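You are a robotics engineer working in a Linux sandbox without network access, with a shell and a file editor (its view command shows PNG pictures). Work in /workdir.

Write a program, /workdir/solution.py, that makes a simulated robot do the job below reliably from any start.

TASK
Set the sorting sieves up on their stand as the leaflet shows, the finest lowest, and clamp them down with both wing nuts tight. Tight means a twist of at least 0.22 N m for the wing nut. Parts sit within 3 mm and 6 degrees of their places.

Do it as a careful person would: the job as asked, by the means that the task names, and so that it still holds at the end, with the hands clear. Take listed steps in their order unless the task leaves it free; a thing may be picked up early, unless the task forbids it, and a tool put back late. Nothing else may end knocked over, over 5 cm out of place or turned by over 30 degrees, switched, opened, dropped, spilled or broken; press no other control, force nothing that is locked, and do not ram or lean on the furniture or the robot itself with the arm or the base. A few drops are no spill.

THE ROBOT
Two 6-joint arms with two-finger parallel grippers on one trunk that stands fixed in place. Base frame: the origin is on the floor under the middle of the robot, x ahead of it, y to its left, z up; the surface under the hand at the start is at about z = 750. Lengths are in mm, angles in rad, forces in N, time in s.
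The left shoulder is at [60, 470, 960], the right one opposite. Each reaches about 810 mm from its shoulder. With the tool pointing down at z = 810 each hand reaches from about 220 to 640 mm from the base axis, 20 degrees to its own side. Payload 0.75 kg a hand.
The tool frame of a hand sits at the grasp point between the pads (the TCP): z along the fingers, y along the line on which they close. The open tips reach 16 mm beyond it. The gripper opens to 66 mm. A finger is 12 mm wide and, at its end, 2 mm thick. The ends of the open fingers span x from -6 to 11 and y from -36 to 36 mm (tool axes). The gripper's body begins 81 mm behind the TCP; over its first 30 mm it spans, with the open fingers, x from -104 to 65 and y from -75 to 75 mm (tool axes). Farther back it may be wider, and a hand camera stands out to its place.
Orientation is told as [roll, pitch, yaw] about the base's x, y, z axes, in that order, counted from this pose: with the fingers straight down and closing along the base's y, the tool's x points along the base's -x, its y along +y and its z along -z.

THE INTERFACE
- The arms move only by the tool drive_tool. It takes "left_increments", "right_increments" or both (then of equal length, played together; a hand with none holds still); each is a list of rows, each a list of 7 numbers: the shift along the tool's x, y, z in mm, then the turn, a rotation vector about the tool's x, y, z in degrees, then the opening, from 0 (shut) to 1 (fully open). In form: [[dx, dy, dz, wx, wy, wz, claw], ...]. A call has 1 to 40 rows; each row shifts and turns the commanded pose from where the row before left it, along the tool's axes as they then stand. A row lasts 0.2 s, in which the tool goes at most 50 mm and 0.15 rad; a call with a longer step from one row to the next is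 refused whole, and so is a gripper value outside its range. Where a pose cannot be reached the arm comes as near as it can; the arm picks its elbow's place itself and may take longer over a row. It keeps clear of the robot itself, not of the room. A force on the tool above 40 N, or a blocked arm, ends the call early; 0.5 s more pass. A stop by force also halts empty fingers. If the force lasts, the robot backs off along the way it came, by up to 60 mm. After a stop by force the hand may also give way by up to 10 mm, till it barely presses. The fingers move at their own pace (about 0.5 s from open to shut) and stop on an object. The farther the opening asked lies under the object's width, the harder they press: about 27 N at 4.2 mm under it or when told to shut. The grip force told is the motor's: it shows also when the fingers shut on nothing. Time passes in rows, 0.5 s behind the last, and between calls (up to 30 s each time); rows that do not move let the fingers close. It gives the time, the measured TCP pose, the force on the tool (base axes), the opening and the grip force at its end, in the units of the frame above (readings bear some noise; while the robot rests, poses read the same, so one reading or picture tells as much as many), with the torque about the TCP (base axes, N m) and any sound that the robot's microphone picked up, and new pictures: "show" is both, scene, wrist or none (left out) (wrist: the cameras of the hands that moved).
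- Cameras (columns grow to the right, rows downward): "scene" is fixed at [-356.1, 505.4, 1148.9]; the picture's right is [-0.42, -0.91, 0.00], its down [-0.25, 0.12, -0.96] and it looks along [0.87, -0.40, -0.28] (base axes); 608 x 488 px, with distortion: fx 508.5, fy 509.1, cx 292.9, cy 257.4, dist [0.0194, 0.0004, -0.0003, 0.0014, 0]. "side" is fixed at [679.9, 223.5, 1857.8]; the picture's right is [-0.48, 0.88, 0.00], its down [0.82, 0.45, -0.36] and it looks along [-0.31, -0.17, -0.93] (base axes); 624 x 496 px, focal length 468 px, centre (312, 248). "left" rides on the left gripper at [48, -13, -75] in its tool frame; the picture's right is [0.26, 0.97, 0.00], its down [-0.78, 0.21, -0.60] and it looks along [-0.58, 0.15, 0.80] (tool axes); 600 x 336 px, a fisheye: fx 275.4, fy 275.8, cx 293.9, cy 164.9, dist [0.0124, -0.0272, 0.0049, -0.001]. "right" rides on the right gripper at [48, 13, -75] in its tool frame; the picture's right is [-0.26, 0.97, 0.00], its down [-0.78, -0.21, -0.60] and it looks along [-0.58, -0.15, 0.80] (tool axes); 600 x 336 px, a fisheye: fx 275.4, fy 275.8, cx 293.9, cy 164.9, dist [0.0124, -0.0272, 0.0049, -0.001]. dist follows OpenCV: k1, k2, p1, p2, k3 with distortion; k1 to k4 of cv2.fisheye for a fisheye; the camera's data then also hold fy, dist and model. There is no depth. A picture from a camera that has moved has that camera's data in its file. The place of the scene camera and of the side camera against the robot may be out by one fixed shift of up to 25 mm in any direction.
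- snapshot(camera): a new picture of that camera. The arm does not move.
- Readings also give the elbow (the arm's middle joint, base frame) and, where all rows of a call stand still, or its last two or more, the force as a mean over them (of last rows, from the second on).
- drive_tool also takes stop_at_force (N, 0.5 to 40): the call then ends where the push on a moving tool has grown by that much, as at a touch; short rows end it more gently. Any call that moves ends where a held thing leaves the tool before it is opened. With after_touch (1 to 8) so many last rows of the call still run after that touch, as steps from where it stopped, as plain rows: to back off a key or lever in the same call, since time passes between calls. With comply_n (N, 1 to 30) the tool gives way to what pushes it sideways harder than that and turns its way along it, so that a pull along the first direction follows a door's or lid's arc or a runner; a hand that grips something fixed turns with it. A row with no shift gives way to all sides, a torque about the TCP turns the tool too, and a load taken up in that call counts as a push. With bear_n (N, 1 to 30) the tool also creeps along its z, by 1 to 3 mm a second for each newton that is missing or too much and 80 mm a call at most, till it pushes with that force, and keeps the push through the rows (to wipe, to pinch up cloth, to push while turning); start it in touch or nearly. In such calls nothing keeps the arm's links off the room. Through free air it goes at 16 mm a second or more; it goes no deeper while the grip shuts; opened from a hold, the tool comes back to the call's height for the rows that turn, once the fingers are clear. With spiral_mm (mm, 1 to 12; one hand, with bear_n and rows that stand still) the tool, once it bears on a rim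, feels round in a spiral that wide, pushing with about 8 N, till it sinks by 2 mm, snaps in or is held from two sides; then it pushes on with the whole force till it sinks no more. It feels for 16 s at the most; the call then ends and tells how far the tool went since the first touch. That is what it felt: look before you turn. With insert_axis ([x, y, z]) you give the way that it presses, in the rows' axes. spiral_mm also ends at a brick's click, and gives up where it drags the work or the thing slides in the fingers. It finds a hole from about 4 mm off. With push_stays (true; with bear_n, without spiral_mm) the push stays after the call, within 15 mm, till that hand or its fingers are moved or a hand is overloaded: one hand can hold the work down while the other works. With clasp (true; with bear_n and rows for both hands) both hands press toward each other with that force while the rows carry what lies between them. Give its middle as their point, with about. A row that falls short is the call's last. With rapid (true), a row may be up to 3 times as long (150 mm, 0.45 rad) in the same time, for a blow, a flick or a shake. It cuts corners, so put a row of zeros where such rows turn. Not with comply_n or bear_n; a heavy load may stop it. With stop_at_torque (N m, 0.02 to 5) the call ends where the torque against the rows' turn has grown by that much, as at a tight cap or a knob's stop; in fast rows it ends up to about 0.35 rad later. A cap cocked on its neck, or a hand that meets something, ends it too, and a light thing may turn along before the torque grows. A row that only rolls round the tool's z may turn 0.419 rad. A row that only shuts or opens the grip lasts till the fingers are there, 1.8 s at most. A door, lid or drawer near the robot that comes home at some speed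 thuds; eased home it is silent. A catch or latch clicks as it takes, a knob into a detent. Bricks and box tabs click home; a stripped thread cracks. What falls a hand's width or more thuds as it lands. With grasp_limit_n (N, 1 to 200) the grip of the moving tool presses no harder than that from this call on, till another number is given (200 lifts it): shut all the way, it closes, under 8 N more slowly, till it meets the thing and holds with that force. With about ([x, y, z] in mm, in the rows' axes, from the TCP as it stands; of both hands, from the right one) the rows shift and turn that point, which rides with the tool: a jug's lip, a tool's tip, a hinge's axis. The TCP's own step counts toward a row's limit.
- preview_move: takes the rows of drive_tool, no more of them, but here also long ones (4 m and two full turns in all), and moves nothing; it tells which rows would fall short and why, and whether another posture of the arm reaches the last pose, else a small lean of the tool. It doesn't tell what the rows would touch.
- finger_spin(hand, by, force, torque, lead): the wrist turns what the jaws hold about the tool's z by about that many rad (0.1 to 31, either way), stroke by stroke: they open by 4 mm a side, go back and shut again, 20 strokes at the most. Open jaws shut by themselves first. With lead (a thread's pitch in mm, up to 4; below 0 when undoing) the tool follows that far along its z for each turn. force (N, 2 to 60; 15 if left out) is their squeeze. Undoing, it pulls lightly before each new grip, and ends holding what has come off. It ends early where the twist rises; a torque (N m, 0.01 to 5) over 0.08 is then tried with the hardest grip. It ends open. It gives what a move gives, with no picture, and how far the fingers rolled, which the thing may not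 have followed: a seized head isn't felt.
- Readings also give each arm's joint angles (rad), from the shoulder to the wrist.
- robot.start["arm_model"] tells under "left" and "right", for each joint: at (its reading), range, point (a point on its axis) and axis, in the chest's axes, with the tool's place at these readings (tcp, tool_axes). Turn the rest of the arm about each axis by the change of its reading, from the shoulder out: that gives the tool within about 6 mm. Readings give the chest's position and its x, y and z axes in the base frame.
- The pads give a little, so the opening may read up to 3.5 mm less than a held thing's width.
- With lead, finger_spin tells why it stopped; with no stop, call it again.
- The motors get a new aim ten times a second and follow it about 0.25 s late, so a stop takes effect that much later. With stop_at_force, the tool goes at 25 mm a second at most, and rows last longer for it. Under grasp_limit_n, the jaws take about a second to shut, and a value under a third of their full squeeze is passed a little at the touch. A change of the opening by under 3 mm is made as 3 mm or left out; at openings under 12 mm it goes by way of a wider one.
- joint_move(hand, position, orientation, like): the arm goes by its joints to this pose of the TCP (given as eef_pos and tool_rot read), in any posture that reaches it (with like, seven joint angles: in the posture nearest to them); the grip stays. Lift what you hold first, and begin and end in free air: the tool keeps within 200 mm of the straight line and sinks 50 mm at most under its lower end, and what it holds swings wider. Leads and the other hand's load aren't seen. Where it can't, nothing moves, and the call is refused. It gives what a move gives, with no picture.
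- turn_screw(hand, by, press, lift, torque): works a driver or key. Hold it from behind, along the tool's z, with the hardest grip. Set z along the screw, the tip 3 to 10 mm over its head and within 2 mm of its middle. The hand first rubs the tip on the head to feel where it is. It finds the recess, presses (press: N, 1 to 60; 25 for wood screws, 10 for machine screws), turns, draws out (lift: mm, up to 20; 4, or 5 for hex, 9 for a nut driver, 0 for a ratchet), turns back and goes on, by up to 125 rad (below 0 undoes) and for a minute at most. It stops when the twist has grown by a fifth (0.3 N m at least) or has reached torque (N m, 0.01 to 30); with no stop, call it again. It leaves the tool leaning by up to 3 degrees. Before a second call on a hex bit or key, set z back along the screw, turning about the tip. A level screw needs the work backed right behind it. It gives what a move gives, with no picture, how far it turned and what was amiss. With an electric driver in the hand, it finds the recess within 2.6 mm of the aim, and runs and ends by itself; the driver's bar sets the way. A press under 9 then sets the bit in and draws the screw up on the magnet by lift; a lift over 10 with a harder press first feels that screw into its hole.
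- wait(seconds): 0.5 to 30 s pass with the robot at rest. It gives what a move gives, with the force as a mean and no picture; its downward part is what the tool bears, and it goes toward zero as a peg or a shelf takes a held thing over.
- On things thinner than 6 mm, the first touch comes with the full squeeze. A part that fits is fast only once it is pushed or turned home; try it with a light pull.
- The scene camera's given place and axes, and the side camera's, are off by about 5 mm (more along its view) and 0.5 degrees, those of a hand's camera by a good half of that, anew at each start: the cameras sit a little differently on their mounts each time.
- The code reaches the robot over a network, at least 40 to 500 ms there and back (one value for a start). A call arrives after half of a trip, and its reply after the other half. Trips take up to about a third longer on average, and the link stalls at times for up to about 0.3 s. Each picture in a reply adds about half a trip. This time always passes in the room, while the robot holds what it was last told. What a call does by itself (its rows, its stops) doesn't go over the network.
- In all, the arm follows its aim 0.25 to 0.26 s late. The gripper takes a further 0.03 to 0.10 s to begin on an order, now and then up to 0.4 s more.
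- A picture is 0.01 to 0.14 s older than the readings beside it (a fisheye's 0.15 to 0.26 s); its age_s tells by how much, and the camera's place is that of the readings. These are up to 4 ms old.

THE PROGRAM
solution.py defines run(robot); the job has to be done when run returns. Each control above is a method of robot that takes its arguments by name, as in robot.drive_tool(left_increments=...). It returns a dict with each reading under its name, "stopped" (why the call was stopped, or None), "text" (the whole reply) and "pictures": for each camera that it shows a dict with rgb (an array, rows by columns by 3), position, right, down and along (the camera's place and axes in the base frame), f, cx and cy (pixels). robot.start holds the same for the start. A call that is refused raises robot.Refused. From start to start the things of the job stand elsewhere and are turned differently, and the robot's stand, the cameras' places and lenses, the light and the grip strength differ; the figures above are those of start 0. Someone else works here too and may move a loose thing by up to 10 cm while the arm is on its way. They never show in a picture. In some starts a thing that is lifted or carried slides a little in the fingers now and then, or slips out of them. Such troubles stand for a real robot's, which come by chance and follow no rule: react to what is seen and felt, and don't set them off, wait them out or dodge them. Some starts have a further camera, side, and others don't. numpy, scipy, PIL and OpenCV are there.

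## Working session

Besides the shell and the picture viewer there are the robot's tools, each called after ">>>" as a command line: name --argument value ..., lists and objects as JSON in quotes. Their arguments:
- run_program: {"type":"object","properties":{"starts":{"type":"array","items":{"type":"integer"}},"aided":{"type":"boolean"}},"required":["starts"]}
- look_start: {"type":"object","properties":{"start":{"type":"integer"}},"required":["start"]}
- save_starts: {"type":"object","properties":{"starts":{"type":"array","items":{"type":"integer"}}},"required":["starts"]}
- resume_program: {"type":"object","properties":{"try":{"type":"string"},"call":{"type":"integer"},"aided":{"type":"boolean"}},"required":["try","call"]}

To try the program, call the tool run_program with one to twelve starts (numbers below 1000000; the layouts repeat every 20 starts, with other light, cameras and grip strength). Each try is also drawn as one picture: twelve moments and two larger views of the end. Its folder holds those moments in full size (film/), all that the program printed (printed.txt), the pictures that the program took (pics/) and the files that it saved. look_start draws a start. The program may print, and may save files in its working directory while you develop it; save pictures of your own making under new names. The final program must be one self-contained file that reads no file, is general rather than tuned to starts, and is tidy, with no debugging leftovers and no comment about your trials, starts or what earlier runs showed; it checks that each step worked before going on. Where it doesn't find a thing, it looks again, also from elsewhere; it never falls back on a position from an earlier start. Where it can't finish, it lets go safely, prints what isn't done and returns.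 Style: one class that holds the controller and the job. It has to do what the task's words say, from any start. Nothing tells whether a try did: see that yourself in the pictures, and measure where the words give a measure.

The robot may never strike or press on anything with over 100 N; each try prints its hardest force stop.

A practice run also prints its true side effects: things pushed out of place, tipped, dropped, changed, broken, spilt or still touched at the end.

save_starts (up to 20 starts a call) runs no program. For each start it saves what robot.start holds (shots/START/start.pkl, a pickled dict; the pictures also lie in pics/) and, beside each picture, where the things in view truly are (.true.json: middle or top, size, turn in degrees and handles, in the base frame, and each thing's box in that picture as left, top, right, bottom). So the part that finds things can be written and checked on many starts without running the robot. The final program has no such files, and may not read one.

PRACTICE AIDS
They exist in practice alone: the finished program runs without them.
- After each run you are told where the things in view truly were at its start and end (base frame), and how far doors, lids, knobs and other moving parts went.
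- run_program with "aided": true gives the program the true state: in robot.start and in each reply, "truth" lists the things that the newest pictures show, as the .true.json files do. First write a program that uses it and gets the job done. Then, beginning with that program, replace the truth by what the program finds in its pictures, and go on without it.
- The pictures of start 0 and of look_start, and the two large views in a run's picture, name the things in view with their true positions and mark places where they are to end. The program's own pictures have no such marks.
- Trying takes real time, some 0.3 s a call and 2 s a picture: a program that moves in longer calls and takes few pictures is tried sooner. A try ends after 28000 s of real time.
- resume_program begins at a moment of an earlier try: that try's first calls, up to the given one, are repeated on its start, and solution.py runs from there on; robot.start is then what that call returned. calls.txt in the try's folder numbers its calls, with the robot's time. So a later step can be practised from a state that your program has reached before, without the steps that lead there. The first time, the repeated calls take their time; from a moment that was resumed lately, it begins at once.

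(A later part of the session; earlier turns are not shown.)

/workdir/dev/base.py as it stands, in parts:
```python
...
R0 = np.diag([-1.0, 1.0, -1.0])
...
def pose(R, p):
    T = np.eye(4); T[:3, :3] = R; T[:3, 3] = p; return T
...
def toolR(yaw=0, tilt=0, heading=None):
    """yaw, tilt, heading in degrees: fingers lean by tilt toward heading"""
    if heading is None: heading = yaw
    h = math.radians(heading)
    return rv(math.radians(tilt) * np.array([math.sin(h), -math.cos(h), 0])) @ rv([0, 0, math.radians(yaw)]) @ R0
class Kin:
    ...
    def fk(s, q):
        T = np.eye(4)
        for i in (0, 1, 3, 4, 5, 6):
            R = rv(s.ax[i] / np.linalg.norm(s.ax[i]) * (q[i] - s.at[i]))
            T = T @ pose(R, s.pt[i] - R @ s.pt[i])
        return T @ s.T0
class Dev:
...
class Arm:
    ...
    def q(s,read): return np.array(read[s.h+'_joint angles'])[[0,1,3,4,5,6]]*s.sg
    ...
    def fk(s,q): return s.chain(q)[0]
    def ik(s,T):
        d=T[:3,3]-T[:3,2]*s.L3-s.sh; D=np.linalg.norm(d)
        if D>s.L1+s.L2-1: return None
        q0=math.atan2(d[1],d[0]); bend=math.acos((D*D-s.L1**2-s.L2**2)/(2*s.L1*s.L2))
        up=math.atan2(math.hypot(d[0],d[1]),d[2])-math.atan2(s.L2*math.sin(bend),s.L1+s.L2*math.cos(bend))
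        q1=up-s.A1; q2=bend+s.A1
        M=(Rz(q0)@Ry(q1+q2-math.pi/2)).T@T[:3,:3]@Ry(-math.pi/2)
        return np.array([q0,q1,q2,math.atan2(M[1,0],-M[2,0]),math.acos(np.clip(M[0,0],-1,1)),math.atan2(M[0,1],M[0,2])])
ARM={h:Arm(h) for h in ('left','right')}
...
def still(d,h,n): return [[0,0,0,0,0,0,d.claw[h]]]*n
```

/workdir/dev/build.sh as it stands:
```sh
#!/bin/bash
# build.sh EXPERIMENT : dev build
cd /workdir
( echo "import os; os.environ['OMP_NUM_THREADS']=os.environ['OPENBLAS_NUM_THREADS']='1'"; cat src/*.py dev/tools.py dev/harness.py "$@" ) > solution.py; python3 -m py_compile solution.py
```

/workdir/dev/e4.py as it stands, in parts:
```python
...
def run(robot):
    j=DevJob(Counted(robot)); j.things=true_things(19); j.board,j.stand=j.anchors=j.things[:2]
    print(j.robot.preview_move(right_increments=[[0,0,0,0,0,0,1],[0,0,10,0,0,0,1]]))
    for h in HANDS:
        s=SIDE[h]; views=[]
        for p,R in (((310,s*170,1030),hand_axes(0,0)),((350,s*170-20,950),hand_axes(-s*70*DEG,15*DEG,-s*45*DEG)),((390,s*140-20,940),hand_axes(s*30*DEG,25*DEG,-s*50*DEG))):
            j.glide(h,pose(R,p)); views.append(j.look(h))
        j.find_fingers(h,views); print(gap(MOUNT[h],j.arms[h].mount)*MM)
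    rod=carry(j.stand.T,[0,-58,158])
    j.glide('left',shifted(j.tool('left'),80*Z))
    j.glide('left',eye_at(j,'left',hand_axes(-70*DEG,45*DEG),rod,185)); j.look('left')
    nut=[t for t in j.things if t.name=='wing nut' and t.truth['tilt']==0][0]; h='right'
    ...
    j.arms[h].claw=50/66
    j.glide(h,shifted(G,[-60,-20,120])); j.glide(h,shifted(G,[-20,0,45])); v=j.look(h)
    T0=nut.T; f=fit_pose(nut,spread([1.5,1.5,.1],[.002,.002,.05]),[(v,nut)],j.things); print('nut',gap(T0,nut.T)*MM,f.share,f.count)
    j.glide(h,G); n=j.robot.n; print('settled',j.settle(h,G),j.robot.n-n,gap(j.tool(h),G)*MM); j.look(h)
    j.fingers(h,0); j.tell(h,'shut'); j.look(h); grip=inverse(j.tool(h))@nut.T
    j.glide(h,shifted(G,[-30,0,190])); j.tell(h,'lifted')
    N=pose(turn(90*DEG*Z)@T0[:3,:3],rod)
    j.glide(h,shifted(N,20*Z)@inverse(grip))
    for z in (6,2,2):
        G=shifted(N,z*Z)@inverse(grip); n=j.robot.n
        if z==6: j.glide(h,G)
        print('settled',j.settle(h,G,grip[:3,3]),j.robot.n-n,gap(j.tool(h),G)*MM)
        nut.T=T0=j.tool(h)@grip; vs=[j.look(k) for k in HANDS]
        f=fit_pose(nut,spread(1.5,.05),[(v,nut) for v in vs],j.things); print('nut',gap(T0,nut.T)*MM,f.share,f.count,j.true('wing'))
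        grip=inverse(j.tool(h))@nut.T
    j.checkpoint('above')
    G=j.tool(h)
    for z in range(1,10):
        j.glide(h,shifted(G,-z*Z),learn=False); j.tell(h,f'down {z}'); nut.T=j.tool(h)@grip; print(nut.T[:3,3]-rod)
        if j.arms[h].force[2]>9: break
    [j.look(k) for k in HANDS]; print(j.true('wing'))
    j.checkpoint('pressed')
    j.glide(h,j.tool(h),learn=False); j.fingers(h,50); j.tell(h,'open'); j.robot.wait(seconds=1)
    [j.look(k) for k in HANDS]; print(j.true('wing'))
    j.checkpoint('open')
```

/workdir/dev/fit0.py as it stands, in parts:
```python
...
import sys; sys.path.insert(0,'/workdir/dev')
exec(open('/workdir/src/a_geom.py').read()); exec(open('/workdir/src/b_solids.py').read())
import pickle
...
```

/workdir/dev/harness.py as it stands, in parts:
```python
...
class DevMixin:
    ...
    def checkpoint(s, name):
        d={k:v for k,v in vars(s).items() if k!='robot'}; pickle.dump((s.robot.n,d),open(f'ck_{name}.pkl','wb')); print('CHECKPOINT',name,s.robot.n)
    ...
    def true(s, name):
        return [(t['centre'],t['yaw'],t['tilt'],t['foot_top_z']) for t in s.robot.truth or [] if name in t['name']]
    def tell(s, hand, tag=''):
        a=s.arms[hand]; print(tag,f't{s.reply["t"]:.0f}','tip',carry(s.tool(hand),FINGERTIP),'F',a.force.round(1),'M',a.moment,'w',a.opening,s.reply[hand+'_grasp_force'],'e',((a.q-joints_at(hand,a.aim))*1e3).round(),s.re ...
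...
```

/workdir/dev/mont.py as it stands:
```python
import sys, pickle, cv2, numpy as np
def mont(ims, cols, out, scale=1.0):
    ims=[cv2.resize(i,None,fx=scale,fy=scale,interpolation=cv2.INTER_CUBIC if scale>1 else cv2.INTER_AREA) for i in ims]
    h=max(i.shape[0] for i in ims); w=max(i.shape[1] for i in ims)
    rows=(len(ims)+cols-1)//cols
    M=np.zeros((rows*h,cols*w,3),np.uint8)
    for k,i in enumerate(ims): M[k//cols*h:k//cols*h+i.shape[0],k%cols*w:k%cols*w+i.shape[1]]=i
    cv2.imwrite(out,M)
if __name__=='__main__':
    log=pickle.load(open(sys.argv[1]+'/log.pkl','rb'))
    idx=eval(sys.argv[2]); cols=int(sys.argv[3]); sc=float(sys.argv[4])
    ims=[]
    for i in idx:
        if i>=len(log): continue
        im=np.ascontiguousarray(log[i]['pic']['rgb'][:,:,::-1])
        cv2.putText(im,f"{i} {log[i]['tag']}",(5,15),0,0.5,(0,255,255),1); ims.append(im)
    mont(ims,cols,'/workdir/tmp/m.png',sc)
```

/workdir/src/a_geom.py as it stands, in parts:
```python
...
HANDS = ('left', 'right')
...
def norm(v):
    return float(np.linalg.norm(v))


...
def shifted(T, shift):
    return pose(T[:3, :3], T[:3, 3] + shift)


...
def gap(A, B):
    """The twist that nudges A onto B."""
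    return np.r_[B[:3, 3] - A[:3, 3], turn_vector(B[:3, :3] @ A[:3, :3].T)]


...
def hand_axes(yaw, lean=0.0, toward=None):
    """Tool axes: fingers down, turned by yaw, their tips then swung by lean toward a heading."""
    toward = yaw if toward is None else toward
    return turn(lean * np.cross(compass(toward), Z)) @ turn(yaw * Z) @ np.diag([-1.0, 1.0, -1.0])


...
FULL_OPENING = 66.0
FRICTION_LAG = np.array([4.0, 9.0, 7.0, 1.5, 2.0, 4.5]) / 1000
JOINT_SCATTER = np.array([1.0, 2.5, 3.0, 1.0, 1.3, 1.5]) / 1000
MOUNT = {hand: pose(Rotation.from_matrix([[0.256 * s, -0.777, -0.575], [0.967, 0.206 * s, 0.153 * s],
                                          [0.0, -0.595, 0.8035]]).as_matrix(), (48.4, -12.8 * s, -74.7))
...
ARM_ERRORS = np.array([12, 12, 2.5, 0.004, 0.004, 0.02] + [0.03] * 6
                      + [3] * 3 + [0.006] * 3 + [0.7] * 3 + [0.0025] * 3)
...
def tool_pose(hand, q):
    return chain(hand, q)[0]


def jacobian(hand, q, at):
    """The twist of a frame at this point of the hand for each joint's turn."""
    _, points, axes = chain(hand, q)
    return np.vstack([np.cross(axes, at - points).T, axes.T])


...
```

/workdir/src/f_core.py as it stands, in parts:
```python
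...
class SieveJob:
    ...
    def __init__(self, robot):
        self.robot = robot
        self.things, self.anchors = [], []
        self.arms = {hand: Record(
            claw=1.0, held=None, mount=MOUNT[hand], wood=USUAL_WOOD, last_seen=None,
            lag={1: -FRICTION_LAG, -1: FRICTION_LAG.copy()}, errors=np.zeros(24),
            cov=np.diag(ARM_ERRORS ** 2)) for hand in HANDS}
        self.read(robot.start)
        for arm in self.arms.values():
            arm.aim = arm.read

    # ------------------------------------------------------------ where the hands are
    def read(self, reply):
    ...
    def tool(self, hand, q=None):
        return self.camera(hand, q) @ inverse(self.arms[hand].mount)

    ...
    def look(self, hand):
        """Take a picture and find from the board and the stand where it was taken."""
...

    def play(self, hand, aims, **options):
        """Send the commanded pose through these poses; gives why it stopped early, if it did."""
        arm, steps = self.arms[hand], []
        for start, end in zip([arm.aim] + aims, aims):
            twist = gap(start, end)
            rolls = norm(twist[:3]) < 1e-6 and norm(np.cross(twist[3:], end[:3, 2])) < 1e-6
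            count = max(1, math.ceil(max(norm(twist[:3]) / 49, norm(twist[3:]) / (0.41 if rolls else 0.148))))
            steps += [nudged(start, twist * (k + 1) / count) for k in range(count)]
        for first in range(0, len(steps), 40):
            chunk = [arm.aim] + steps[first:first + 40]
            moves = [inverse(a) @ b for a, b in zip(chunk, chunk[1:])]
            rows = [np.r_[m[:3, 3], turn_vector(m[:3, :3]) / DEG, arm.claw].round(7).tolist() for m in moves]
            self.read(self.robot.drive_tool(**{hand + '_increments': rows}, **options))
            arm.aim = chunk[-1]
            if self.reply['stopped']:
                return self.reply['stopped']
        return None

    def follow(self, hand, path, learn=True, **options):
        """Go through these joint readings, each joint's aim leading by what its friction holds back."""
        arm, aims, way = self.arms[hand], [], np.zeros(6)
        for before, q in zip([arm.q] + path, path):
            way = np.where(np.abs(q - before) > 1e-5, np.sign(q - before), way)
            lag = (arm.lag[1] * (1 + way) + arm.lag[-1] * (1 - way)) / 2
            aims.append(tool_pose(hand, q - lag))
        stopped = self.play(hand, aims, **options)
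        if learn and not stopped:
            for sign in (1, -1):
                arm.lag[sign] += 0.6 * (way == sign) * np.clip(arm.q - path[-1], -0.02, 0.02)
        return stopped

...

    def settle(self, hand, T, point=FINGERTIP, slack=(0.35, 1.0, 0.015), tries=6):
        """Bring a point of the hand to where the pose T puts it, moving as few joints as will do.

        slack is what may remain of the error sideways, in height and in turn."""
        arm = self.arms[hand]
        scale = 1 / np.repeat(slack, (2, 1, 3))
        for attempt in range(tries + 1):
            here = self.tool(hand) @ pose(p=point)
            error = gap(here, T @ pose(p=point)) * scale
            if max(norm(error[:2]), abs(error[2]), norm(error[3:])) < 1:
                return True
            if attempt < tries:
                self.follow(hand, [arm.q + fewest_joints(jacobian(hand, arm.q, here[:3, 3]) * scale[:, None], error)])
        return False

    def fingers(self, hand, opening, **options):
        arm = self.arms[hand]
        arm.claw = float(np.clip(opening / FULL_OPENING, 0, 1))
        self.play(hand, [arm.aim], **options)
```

```bash
cd /workdir && cat > dev/e6.py <<'EOF'
def run(robot):
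    d = Dev(robot); L = []; H = ('left', 'right')
    def both(Ts, tag, extra=0, **kw):
        rows = {h: d.rows(h, Ts[h], 30, 0.12) for h in Ts}
        n = max(len(r) for r in rows.values()) + extra
        d.last = robot.drive_tool(**{h + '_increments': rows[h] + still(d, h, n - len(rows[h])) for h in Ts}, **kw)
        L.append(dict(tag=tag, n=n, cmd={k: v.copy() for k, v in d.cmd.items()}, read={k: v for k, v in d.last.items() if k not in ('pictures', 'truth')}))
    base = {'left': pose(toolR(-45, 25), [475, 100, 980]), 'right': pose(toolR(45, 25), [475, -100, 980])}
    both(base, 'go'); q={h:ARM[h].ik(base[h]) for h in H}
    def js(jl,jr,s,tag): both({h:ARM[h].fk(q[h]+np.eye(6)[j]*s/1000) for h,j in zip(H,(jl,jr))},tag)
    for jl,jr in ((4,3),(0,5)):
        for s in list(range(0,30))+list(range(30,-1,-1)): js(jl,jr,s*(0.7 if jl==0 else 1),f'ramp{jl}{jr}')
        for k in range(24): js(jl,jr,(k+1)%2*20,f'alt{jl}{jr}')
    pickle.dump(L, open('L.pkl', 'wb')); print(' '*3000)
EOF
cat dev/base.py dev/e6.py > solution.py
```

```text
(no output)
```

>>> run_program --starts '[19]' --aided true

```text
start 19: the program ran to its end; ended at 138 s after 171 calls; force stops 0; side effects: none; picture: runs/007_start19/film.png
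truly, at the start (base frame, mm): catch pan middle [480.0, -275.0, 776.0], turned -90.0 degrees; fine sieve middle [375.0, 125.0, 776.0], turned -65.0 degrees; medium sieve middle [335.0, -161.0, 776.0], turned 87.0 degrees; coarse sieve middle [480.0, 235.0, 776.0], turned -15.0 degrees; sieve lid middle [329.0, 253.0, 774.0], turned 100.0 degrees; clamp yoke middle [360.0, -20.0, 764.0], turned -90.0 degrees; wing nut middle [485.0, -160.0, 768.0], turned -90.0 degrees; wing nut middle [393.0, -245.0, 766.0], turned 58.0 degrees; sieve board middle [425.0, -20.0, 754.0], turned -90.0 degrees; sieve stand middle [475.0, -20.0, 838.0], turned -90.0 degrees; cord lock barrel middle [595.0, 61.0, 758.0], turned 119.0 degrees; cord lock plunger middle [583.0, 120.0, 754.0], turned 10.0 degrees; cord lock barrel middle [602.0, 87.0, 758.0], turned -33.0 degrees; cord lock plunger middle [584.0, 142.0, 754.0], turned -132.0 degrees; cord lock barrel middle [608.0, 45.0, 758.0], turned 121.0 degrees; cord lock barrel middle [616.0, 69.0, 758.0], turned 16.0 degrees
truly, at the end (base frame, mm): catch pan middle [480.0, -275.0, 776.0], turned -90.0 degrees; fine sieve middle [375.0, 125.0, 776.0], turned -65.0 degrees; medium sieve middle [335.0, -161.0, 776.0], turned 87.0 degrees; coarse sieve middle [480.0, 235.0, 776.0], turned -15.0 degrees; sieve lid middle [329.0, 253.0, 774.0], turned 100.0 degrees; clamp yoke middle [360.0, -20.0, 764.0], turned -90.0 degrees; wing nut middle [485.0, -160.0, 768.0], turned -90.0 degrees; wing nut middle [393.0, -245.0, 766.0], turned 58.0 degrees; sieve stand middle [475.0, -20.0, 838.0], turned -90.0 degrees; sieve board middle [425.0, -20.0, 754.0], turned -90.0 degrees; cord lock plunger middle [577.0, 62.0, 754.0], turned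 -98.0 degrees; cord lock plunger middle [583.0, 120.0, 754.0], turned 10.0 degrees; cord lock plunger middle [586.0, 96.0, 754.0], turned 163.0 degrees; cord lock plunger middle [585.0, 75.0, 754.0], turned -100.0 degrees; cord lock barrel middle [595.0, 61.0, 758.0], turned 119.0 degrees; cord lock barrel middle [602.0, 87.0, 758.0], turned -33.0 degrees
```

```bash
cd /workdir && cat > tmp/a7.py <<'EOF'
import sys; sys.path.insert(0,'dev')
from base import *
L=pickle.load(open('runs/007_start19/L.pkl','rb'))
def M(l,h): return pose(Rot.from_euler('xyz', l['read'][h + '_tool_rot']).as_matrix() @ R0, l['read'][h + '_eef_pos'])
im=np.full((1000,1500,3),255,np.uint8); cols=[(0,0,0),(255,0,0),(0,160,0),(0,0,255),(200,0,200),(0,170,220)]
for k,h in enumerate(('left','right')):
    a=ARM[h]; q0=a.ik(L[0]['cmd'][h])
    Q=np.array([(a.ik(M(l,h))-q0)*1e3 for l in L]); C=np.array([(a.ik(l['cmd'][h])-q0)*1e3 for l in L])
    for v in range(-10,31,10): cv2.line(im,(0,k*500+350-v*10),(1500,k*500+350-v*10),(220,220,220))
    for j in range(6):
        for A,t in ((Q,2),(C,1)): cv2.polylines(im,[np.c_[np.arange(len(L))*8.7,k*500+350-A[:,j]*10].astype(np.int32)],False,cols[j],t,cv2.LINE_AA)
cv2.imwrite('tmp/m.png',im)
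EOF
python3 tmp/a7.py
```

```text
(no output)
```

View /workdir/tmp/m.png

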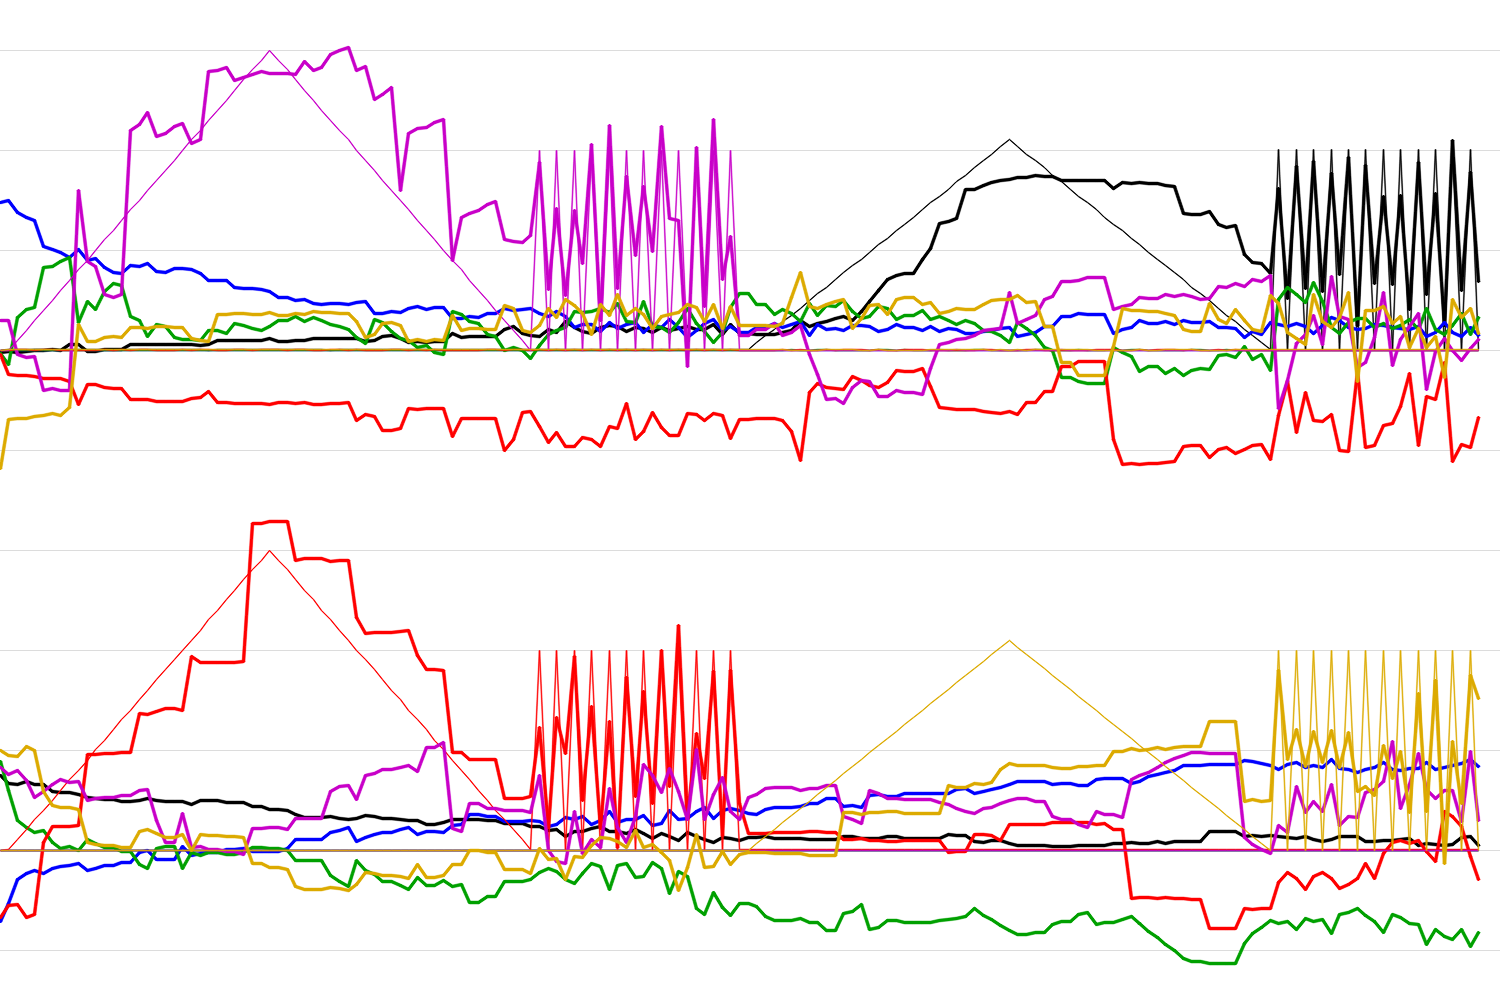

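```bash
cd /workdir && cat > dev/e6.py <<'EOF'
def run(robot):
    d = Dev(robot); L = []; H = ('left', 'right')
    def both(Ts, tag, extra=0, **kw):
        if kw.get('jm'):
            for h,T in Ts.items():
                d.last=robot.joint_move(hand=h,position=T[:3,3].tolist(),orientation=Rot.from_matrix(T[:3,:3]@R0).as_euler('xyz').tolist()); d.cmd[h]=T
        else:
            rows = {h: d.rows(h, Ts[h], 30, 0.12) for h in Ts}
            n = max(len(r) for r in rows.values()) + extra
            try: d.last = robot.drive_tool(**{h + '_increments': rows[h] + still(d, h, n - len(rows[h])) for h in Ts}, **kw)
            except robot.Refused as e:
                for h in Ts: d.last = robot.drive_tool(**{h + '_increments': rows[h]}, **kw)
        L.append(dict(tag=tag, cmd={k: v.copy() for k, v in d.cmd.items()}, read={k: v for k, v in d.last.items() if k not in ('pictures', 'truth')}))
    base = {'left': pose(toolR(-45, 25), [475, 100, 980]), 'right': pose(toolR(45, 25), [475, -100, 980])}
    both(base, 'go'); q={h:ARM[h].ik(base[h]) for h in H}
    def js(jl,jr,s,tag,**kw): both({h:ARM[h].fk(q[h]+np.eye(6)[j]*s/1000) for h,j in zip(H,(jl,jr))},tag,**kw)
    for kw in (dict(comply_n=30),dict(stop_at_force=39),dict(rapid=True),dict(jm=1)):
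        for s in range(1,21): js(4,3,s,'ramp',**kw)
        for k in range(15): js(4,3,k%2*20,'alt',**kw)
        print(kw,d.last['t'],d.last['text'][-200:])
        pickle.dump(L, open('L.pkl', 'wb'))
EOF
cat dev/base.py dev/e6.py > solution.py
```

```text
(no output)
```

>>> run_program --starts '[19]' --aided true

```text
start 19: the program ran to its end; ended at 141 s after 176 calls; force stops 0; side effects: none; picture: runs/008_start19/film.png
truly, at the start (base frame, mm): catch pan middle [480.0, -275.0, 776.0], turned -90.0 degrees; fine sieve middle [375.0, 125.0, 776.0], turned -65.0 degrees; medium sieve middle [335.0, -161.0, 776.0], turned 87.0 degrees; coarse sieve middle [480.0, 235.0, 776.0], turned -15.0 degrees; sieve lid middle [329.0, 253.0, 774.0], turned 100.0 degrees; clamp yoke middle [360.0, -20.0, 764.0], turned -90.0 degrees; wing nut middle [485.0, -160.0, 768.0], turned -90.0 degrees; wing nut middle [393.0, -245.0, 766.0], turned 58.0 degrees; sieve board middle [425.0, -20.0, 754.0], turned -90.0 degrees; sieve stand middle [475.0, -20.0, 838.0], turned -90.0 degrees; cord lock barrel middle [595.0, 61.0, 758.0], turned 119.0 degrees; cord lock plunger middle [583.0, 120.0, 754.0], turned 10.0 degrees; cord lock barrel middle [602.0, 87.0, 758.0], turned -33.0 degrees; cord lock plunger middle [584.0, 142.0, 754.0], turned -132.0 degrees; cord lock barrel middle [608.0, 45.0, 758.0], turned 121.0 degrees; cord lock barrel middle [616.0, 69.0, 758.0], turned 16.0 degrees
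truly, at the end (base frame, mm): catch pan middle [480.0, -275.0, 776.0], turned -90.0 degrees; fine sieve middle [375.0, 125.0, 776.0], turned -65.0 degrees; medium sieve middle [335.0, -161.0, 776.0], turned 87.0 degrees; coarse sieve middle [480.0, 235.0, 776.0], turned -15.0 degrees; sieve lid middle [329.0, 253.0, 774.0], turned 100.0 degrees; clamp yoke middle [360.0, -20.0, 764.0], turned -90.0 degrees; wing nut middle [485.0, -160.0, 768.0], turned -90.0 degrees; wing nut middle [393.0, -245.0, 766.0], turned 58.0 degrees; sieve stand middle [475.0, -20.0, 838.0], turned -90.0 degrees; sieve board middle [425.0, -20.0, 754.0], turned -90.0 degrees; cord lock plunger middle [577.0, 62.0, 754.0], turned -98.0 degrees; cord lock plunger middle [585.0, 75.0, 754.0], turned -100.0 degrees; cord lock barrel middle [595.0, 61.0, 758.0], turned 119.0 degrees; cord lock barrel middle [602.0, 87.0, 758.0], turned -33.0 degrees; cord lock plunger middle [585.0, 46.0, 754.0], turned -74.0 degrees; cord lock barrel middle [606.0, 147.0, 758.0], turned 106.0 degrees
{'comply_n': 30} 30.0 ut the tool's z of: [2.967, -3.142]
right joints allow a turn about the tool's z of: [3.142, -2.967]
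chest position: [-0.0, -0.0, 959.8]
chest axes: [[1.0, 0.0, 0.0], [0.0, 1.0, 0.0], [0.0, 0.0, 1.0]]
{'stop_at_force': 39} 58.0 ut the tool's z of: [2.967, -3.142]
right joints allow a turn about the tool's z of: [3.142, -2.967]
chest position: [-0.0, -0.0, 959.8]
chest axes: [[1.0, 0.0, 0.0], [0.0, 1.0, 0.0], [0.0, 0.0, 1.0]]
{'rapid': True} 85.8 ut the tool's z of: [2.967, -3.142]
right joints allow a turn about the tool's z of: [3.142, -2.967]
chest position: [-0.0, -0.0, 959.8]
chest axes: [[1.0, 0.0, 0.0], [0.0, 1.0, 0.0], [0.0, 0.0, 1.0]]
{'jm': 1} 141.4 ht_joint angles: [0.719, 0.431, 0.0, 1.33, 0.04, 0.974, -0.082]
right_elbow: [195.0, -352.0, 1207.9]
chest position: [-0.0, -0.0, 959.8]
chest axes: [[1.0, 0.0, 0.0], [0.0, 1.0, 0.0], [0.0, 0.0, 1.0]]
```

```bash
cd /workdir && sed -i 's/007_/008_/; s/\*8.7/*10/' tmp/a7.py && python3 tmp/a7.py
```

```text
(no output)
```

View /workdir/tmp/m.png

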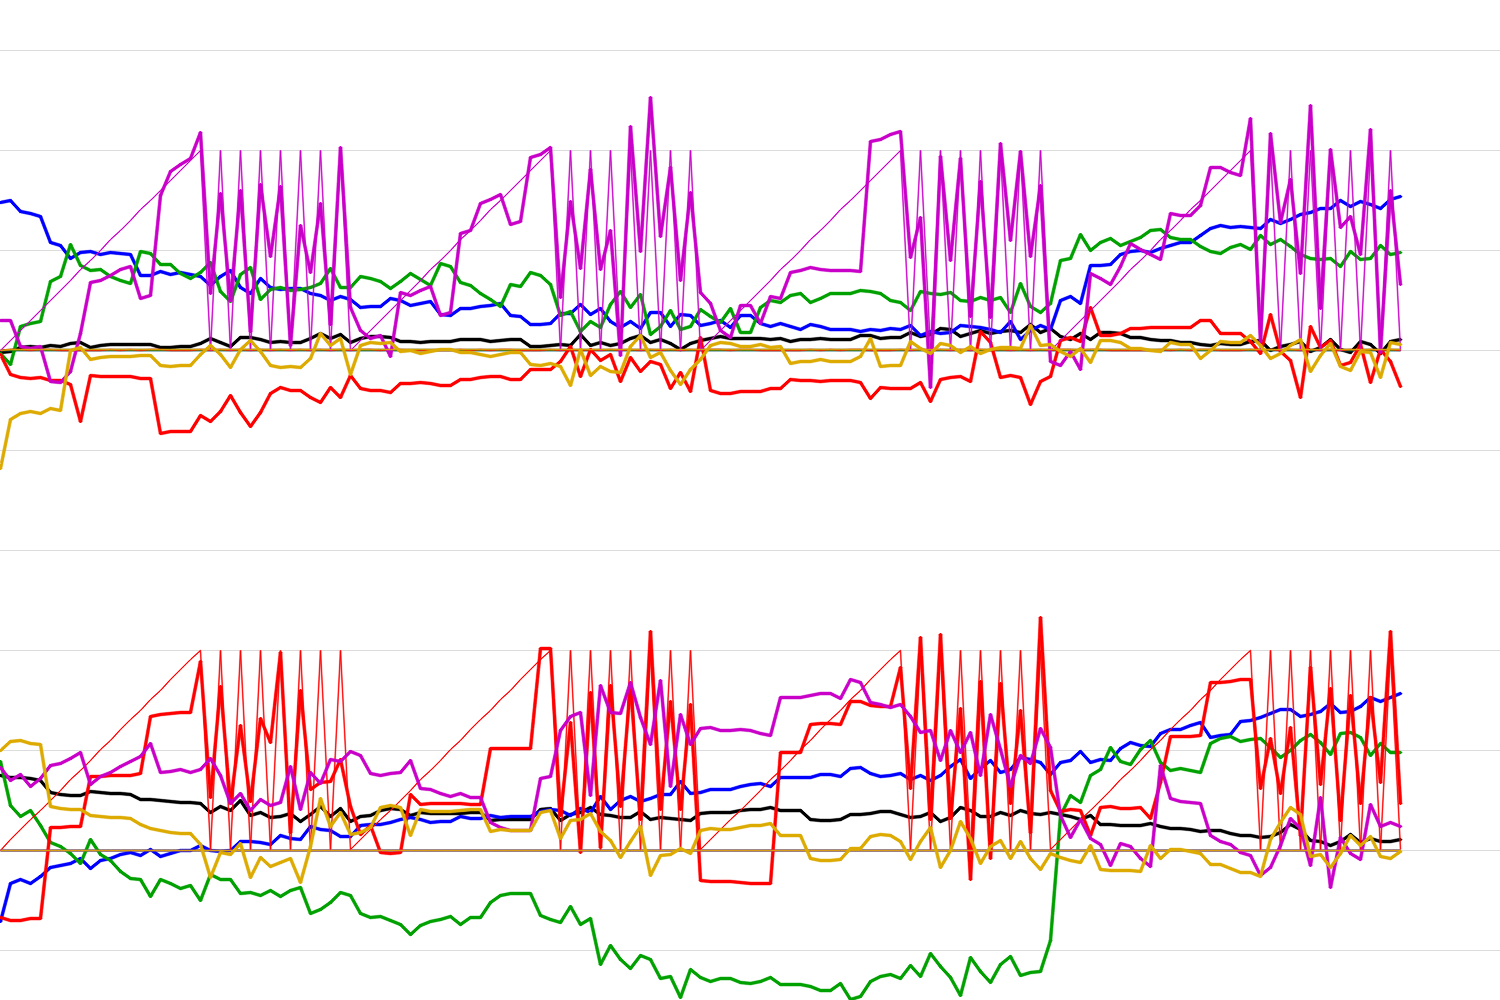

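```bash
cd /workdir
python3 - <<'EOF'
p='/workdir/src/f_core.py'; s=open(p).read()
s=s.replace('''            lag={1: -FRICTION_LAG, -1: FRICTION_LAG.copy()}, errors=np.zeros(24),
            cov=np.diag(ARM_ERRORS ** 2)) for hand in HANDS}
        self.read(robot.start)
        for arm in self.arms.values():
            arm.aim = arm.read
''','''            lag={way: USUAL_SAG - way * FRICTION_LAG for way in (1, -1)}, aim=None,
            errors=np.zeros(24), cov=np.diag(ARM_ERRORS ** 2)) for hand in HANDS}
        self.read(robot.start)
''')
s=s.replace('''    def play(self, hand''','''    def take_over(self, hand):
        """Make the commanded pose known, at the start or after a stop, by setting it where the arm is."""
        arm = self.arms[hand]
        arm.aim = tool_pose(hand, arm.q - (arm.lag[1] + arm.lag[-1]) / 2)
        angles = Rotation.from_matrix(arm.aim[:3, :3] @ hand_axes(0.0)).as_euler('xyz')
        self.read(self.robot.joint_move(hand=hand, position=arm.aim[:3, 3].tolist(), orientation=angles.tolist()))

    def play(self, hand''')
s=s.replace('''            if self.reply['stopped']:
                return self.reply['stopped']
''','''            stopped = self.reply['stopped']
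            if stopped:
                self.take_over(hand)
                return stopped
''')
s=s.replace('''        stopped = self.play(hand, aims, **options)
        if learn and not stopped:
            for sign in (1, -1):
                arm.lag[sign] += 0.6 * (way == sign) * np.clip(arm.q - path[-1], -0.02, 0.02)
''','''        if len(aims) == 1 and norm(gap(arm.aim, aims[0])[:3]) < LEAST_STEP:
            aims.insert(0, shifted(aims[0], 2 * LEAST_STEP * Z))
        stopped = self.play(hand, aims, **options)
        if learn and not stopped:
            miss = np.clip(arm.q - path[-1], -0.02, 0.02)
            for sign in (1, -1):
                arm.lag[sign] += np.r_[0.5 * (way == sign)[:3] + 0.1 * (way == -sign)[:3], [0.3] * 3] * miss
''')
s=s.replace("slack=(0.35, 1.0, 0.015), tries=6","slack=(0.6, 1.2, 0.02), tries=5")
open(p,'w').write(s)
p='/workdir/src/a_geom.py'; s=open(p).read()
s=s.replace('''FRICTION_LAG = np.array([4.0, 9.0, 7.0, 1.5, 2.0, 4.5]) / 1000
JOINT_SCATTER = np.array([1.0, 2.5, 3.0, 1.0, 1.3, 1.5]) / 1000
''','''LEAST_STEP = 1.1  # the motors ignore smaller changes of the commanded pose
USUAL_SAG = np.array([0.0, 12.0, 9.0, 0.0, 1.0, 0.0]) / 1000
FRICTION_LAG = np.array([4.0, 10.0, 8.0, 2.0, 2.0, 4.5]) / 1000
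JOINT_SCATTER = np.array([1.5, 2.0, 3.0, 0.5, 0.5, 1.5]) / 1000
''')
open(p,'w').write(s)
p='/workdir/dev/e4.py'; s=open(p).read()
s=s.replace("    print(j.robot.preview_move(right_increments=[[0,0,0,0,0,0,1],[0,0,10,0,0,0,1]]))\n","    for h in HANDS: j.take_over(h)\n")
s=s.replace("for z in (6,2,2):","for z in (6,2):")
s=s[:s.index("    G=j.tool(h)\n    for z in range(1,10)")]+'''    def peck(off,up=2.5,down=2.5):
        a=j.arms[h]; here=j.tool(h)@grip; J=jacobian(h,a.q,here[:3,3])[:3,[1,3,4]]; path=[]
        for z in (up,up,up/2,0,-down/2,-down):
            q=a.q.copy(); q[[1,3,4]]+=np.linalg.solve(J,rod+[*off,z]-here[:3,3]); path.append(q)
        j.follow(h,path,learn=False); nut.T=j.tool(h)@grip
        print('peck',off,nut.T[:3,3]-rod,a.force,j.reply['stopped'] or ''); return nut.T[:3,3]-rod
    off=np.zeros(2)
    for k in range(24):
        e=peck(off); off=off-0.3*e[:2]
        if k>14 and norm(e[:2])<.5: break
    [j.look(k) for k in HANDS]; print(j.true('wing'))
    j.grip=grip; j.checkpoint('pressed')
    j.fingers(h,50); j.tell(h,'open'); j.robot.wait(seconds=1)
    [j.look(k) for k in HANDS]; print(j.true('wing'))
    j.checkpoint('open')
'''
open(p,'w').write(s)
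EOF
dev/build.sh dev/e4.py
```

```text
(no output)
```

>>> run_program --starts '[19]' --aided true

```text
start 19: the program ran to its end; ended at 90 s after 62 calls; force stops 0; side effects: none; picture: runs/009_start19/film.png
truly, at the start (base frame, mm): catch pan middle [480.0, -275.0, 776.0], turned -90.0 degrees; fine sieve middle [375.0, 125.0, 776.0], turned -65.0 degrees; medium sieve middle [335.0, -161.0, 776.0], turned 87.0 degrees; coarse sieve middle [480.0, 235.0, 776.0], turned -15.0 degrees; sieve lid middle [329.0, 253.0, 774.0], turned 100.0 degrees; clamp yoke middle [360.0, -20.0, 764.0], turned -90.0 degrees; wing nut middle [485.0, -160.0, 768.0], turned -90.0 degrees; wing nut middle [393.0, -245.0, 766.0], turned 58.0 degrees; sieve board middle [425.0, -20.0, 754.0], turned -90.0 degrees; sieve stand middle [475.0, -20.0, 838.0], turned -90.0 degrees; cord lock barrel middle [595.0, 61.0, 758.0], turned 119.0 degrees; cord lock plunger middle [583.0, 120.0, 754.0], turned 10.0 degrees; cord lock barrel middle [602.0, 87.0, 758.0], turned -33.0 degrees; cord lock plunger middle [584.0, 142.0, 754.0], turned -132.0 degrees; cord lock barrel middle [608.0, 45.0, 758.0], turned 121.0 degrees; cord lock barrel middle [616.0, 69.0, 758.0], turned 16.0 degrees
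truly, at the end (base frame, mm): catch pan middle [480.0, -275.0, 776.0], turned -90.0 degrees; fine sieve middle [375.0, 125.0, 776.0], turned -65.0 degrees; medium sieve middle [335.0, -161.0, 776.0], turned 87.0 degrees; coarse sieve middle [480.0, 235.0, 776.0], turned -15.0 degrees; sieve lid middle [329.0, 253.0, 774.0], turned 100.0 degrees; clamp yoke middle [360.0, -20.0, 764.0], turned -90.0 degrees; wing nut middle [475.0, -78.0, 919.0], turned 0.0 degrees; wing nut middle [394.0, -243.0, 766.0], turned 59.0 degrees; sieve stand middle [475.0, -20.0, 838.0], turned -90.0 degrees; sieve board middle [425.0, -20.0, 754.0], turned -90.0 degrees; cord lock plunger middle [585.0, 46.0, 754.0], turned -74.0 degrees; cord lock plunger middle [577.0, 62.0, 754.0], turned -98.0 degrees; cord lock barrel middle [608.0, 45.0, 758.0], turned 121.0 degrees; cord lock barrel middle [595.0, 61.0, 758.0], turned 119.0 degrees; cord lock plunger middle [585.0, 75.0, 754.0], turned -100.0 degrees; cord lock barrel middle [616.0, 69.0, 758.0], turned 16.0 degrees
 right run 0.58/102 [-0.   0.  -0.1 -0.3 -0.4 -0. ]
lifted t45 tip [ 457.59 -160.22  952.66] F [ 0.5 -1.3 -5.5] M [ 0.08 -0.15 -0.01] w 33.8 33.0 e [-2. 32. 16. -3.  0.  9.] 
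settled True 3 [-0.51 -0.06  0.97 -4.03  1.73 -4.07]
   look#11 c33 t52 left run 0.86/96 [ 0.2 -0.  -0.  -0.4  0.5 -0.5]
   look#12 c34 t52 right run 0.85/220 [ 1.5  0.3  0.1  1.   6.8 -0.7]
nut [  1.51   2.38  -0.27  15.93   7.62 -11.88] 0.7659520639933378 153 [([477.0, -76.0, 932.0], 0.0, 1, [922.0, 941.0]), ([394.0, -243.0, 766.0], 59.0, 90, [754.0, 779.0])]
settled True 3 [-0.62  0.05  0.45 -5.74 -8.09 -5.74]
   look#13 c38 t56 left run 0.86/93 [ 0.1 -0.   0.  -0.1  0.2 -0.2]
   look#14 c39 t56 right run 0.82/230 [ 0.3  0.  -0.   0.6  0.  -0.9]
nut [ 0.22 -0.1   0.11 10.34  3.68 -7.07] 0.8219625505372674 152 [([476.0, -78.0, 929.0], 1.0, 1, [919.0, 938.0]), ([394.0, -243.0, 766.0], 59.0, 90, [754.0, 779.0])]
CHECKPOINT above 39
peck [0. 0.] [ 0.39  0.42 -1.31] [-2.9 -2.3  1.4] 
peck [-0.12 -0.13] [ 0.02  0.11 -2.11] [-3.4 -2.8  1.1] 
peck [-0.12 -0.16] [ 0.69  0.39 -1.51] [-4.5 -2.8  1.8] 
peck [-0.33 -0.28] [-1.02 -0.4  -1.41] [-5.2 -3.2  1.6] 
peck [-0.03 -0.16] [ 0.23  0.28 -1.01] [-0.2 -0.4  2. ] 
peck [-0.09 -0.24] [-0.37  0.1  -2.21] [-7.9 -5.9 -1.1] 
peck [ 0.02 -0.27] [-0.05 -0.48 -2.31] [-6.6 -4.5 -0.6] 
peck [ 0.03 -0.13] [0.37 0.27 0.18] [-2.  -1.6  1.5] 
peck [-0.08 -0.21] [-0.84 -0.51 -0.32] [-4.2 -3.1  0.8] 
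peck [ 0.17 -0.05] [0.36 0.56 0.98] [-2.7 -2.7  1.7] 
peck [ 0.06 -0.22] [-0.78 -0.21 -1.01] [-6.3 -4.3  0.2] 
peck [ 0.3  -0.16] [ 0.33 -0.16 -0.22] [-5.  -3.2  0.1] 
peck [ 0.2  -0.11] [ 0.14 -0.14 -0.32] [-6.8 -4.5  0.2] 
peck [ 0.16 -0.07] [ 0.1   0.09 -0.12] [ 1.2 -0.5  3.7] 
peck [ 0.13 -0.09] [-0.04  0.02 -0.02] [-1.3 -0.5  1. ] 
peck [ 0.14 -0.1 ] [1.04 1.09 2.47] [-0.7 -1.2  3.2] 
peck [-0.17 -0.43] [0.29 0.16 1.78] [-1.7 -1.8  1.7] 
   look#15 c57 t87 left run 0.81/95 [ 0.  -0.  -0.  -0.1  0.2 -0.4]
   look#16 c58 t87 right run 0.83/227 [0.1 0.1 0.  0.3 0.5 0.2]
[([476.0, -78.0, 926.0], 0.0, 2, [916.0, 936.0]), ([394.0, -243.0, 766.0], 59.0, 90, [754.0, 779.0])]
CHECKPOINT pressed 58
open t88 tip [475.44 -74.53 927.86] F [-1.1 -1.2  2.2] M [-0.08  0.15  0.05] w 49.8 0.1 e [-0.  3. 12. -2.  0. -2.] 
   look#17 c61 t88 left run 0.82/95 [ 0.1  0.  -0.1 -0.1  0.1 -0.3]
   look#18 c62 t88 right run 0.82/232 [-0.   0.1 -0.1 -0.3 -0.  -0.1]
[([475.0, -78.0, 919.0], 0.0, 0, [910.0, 928.0]), ([394.0, -243.0, 766.0], 59.0, 90, [754.0, 779.0])]
CHECKPOINT open 62
```

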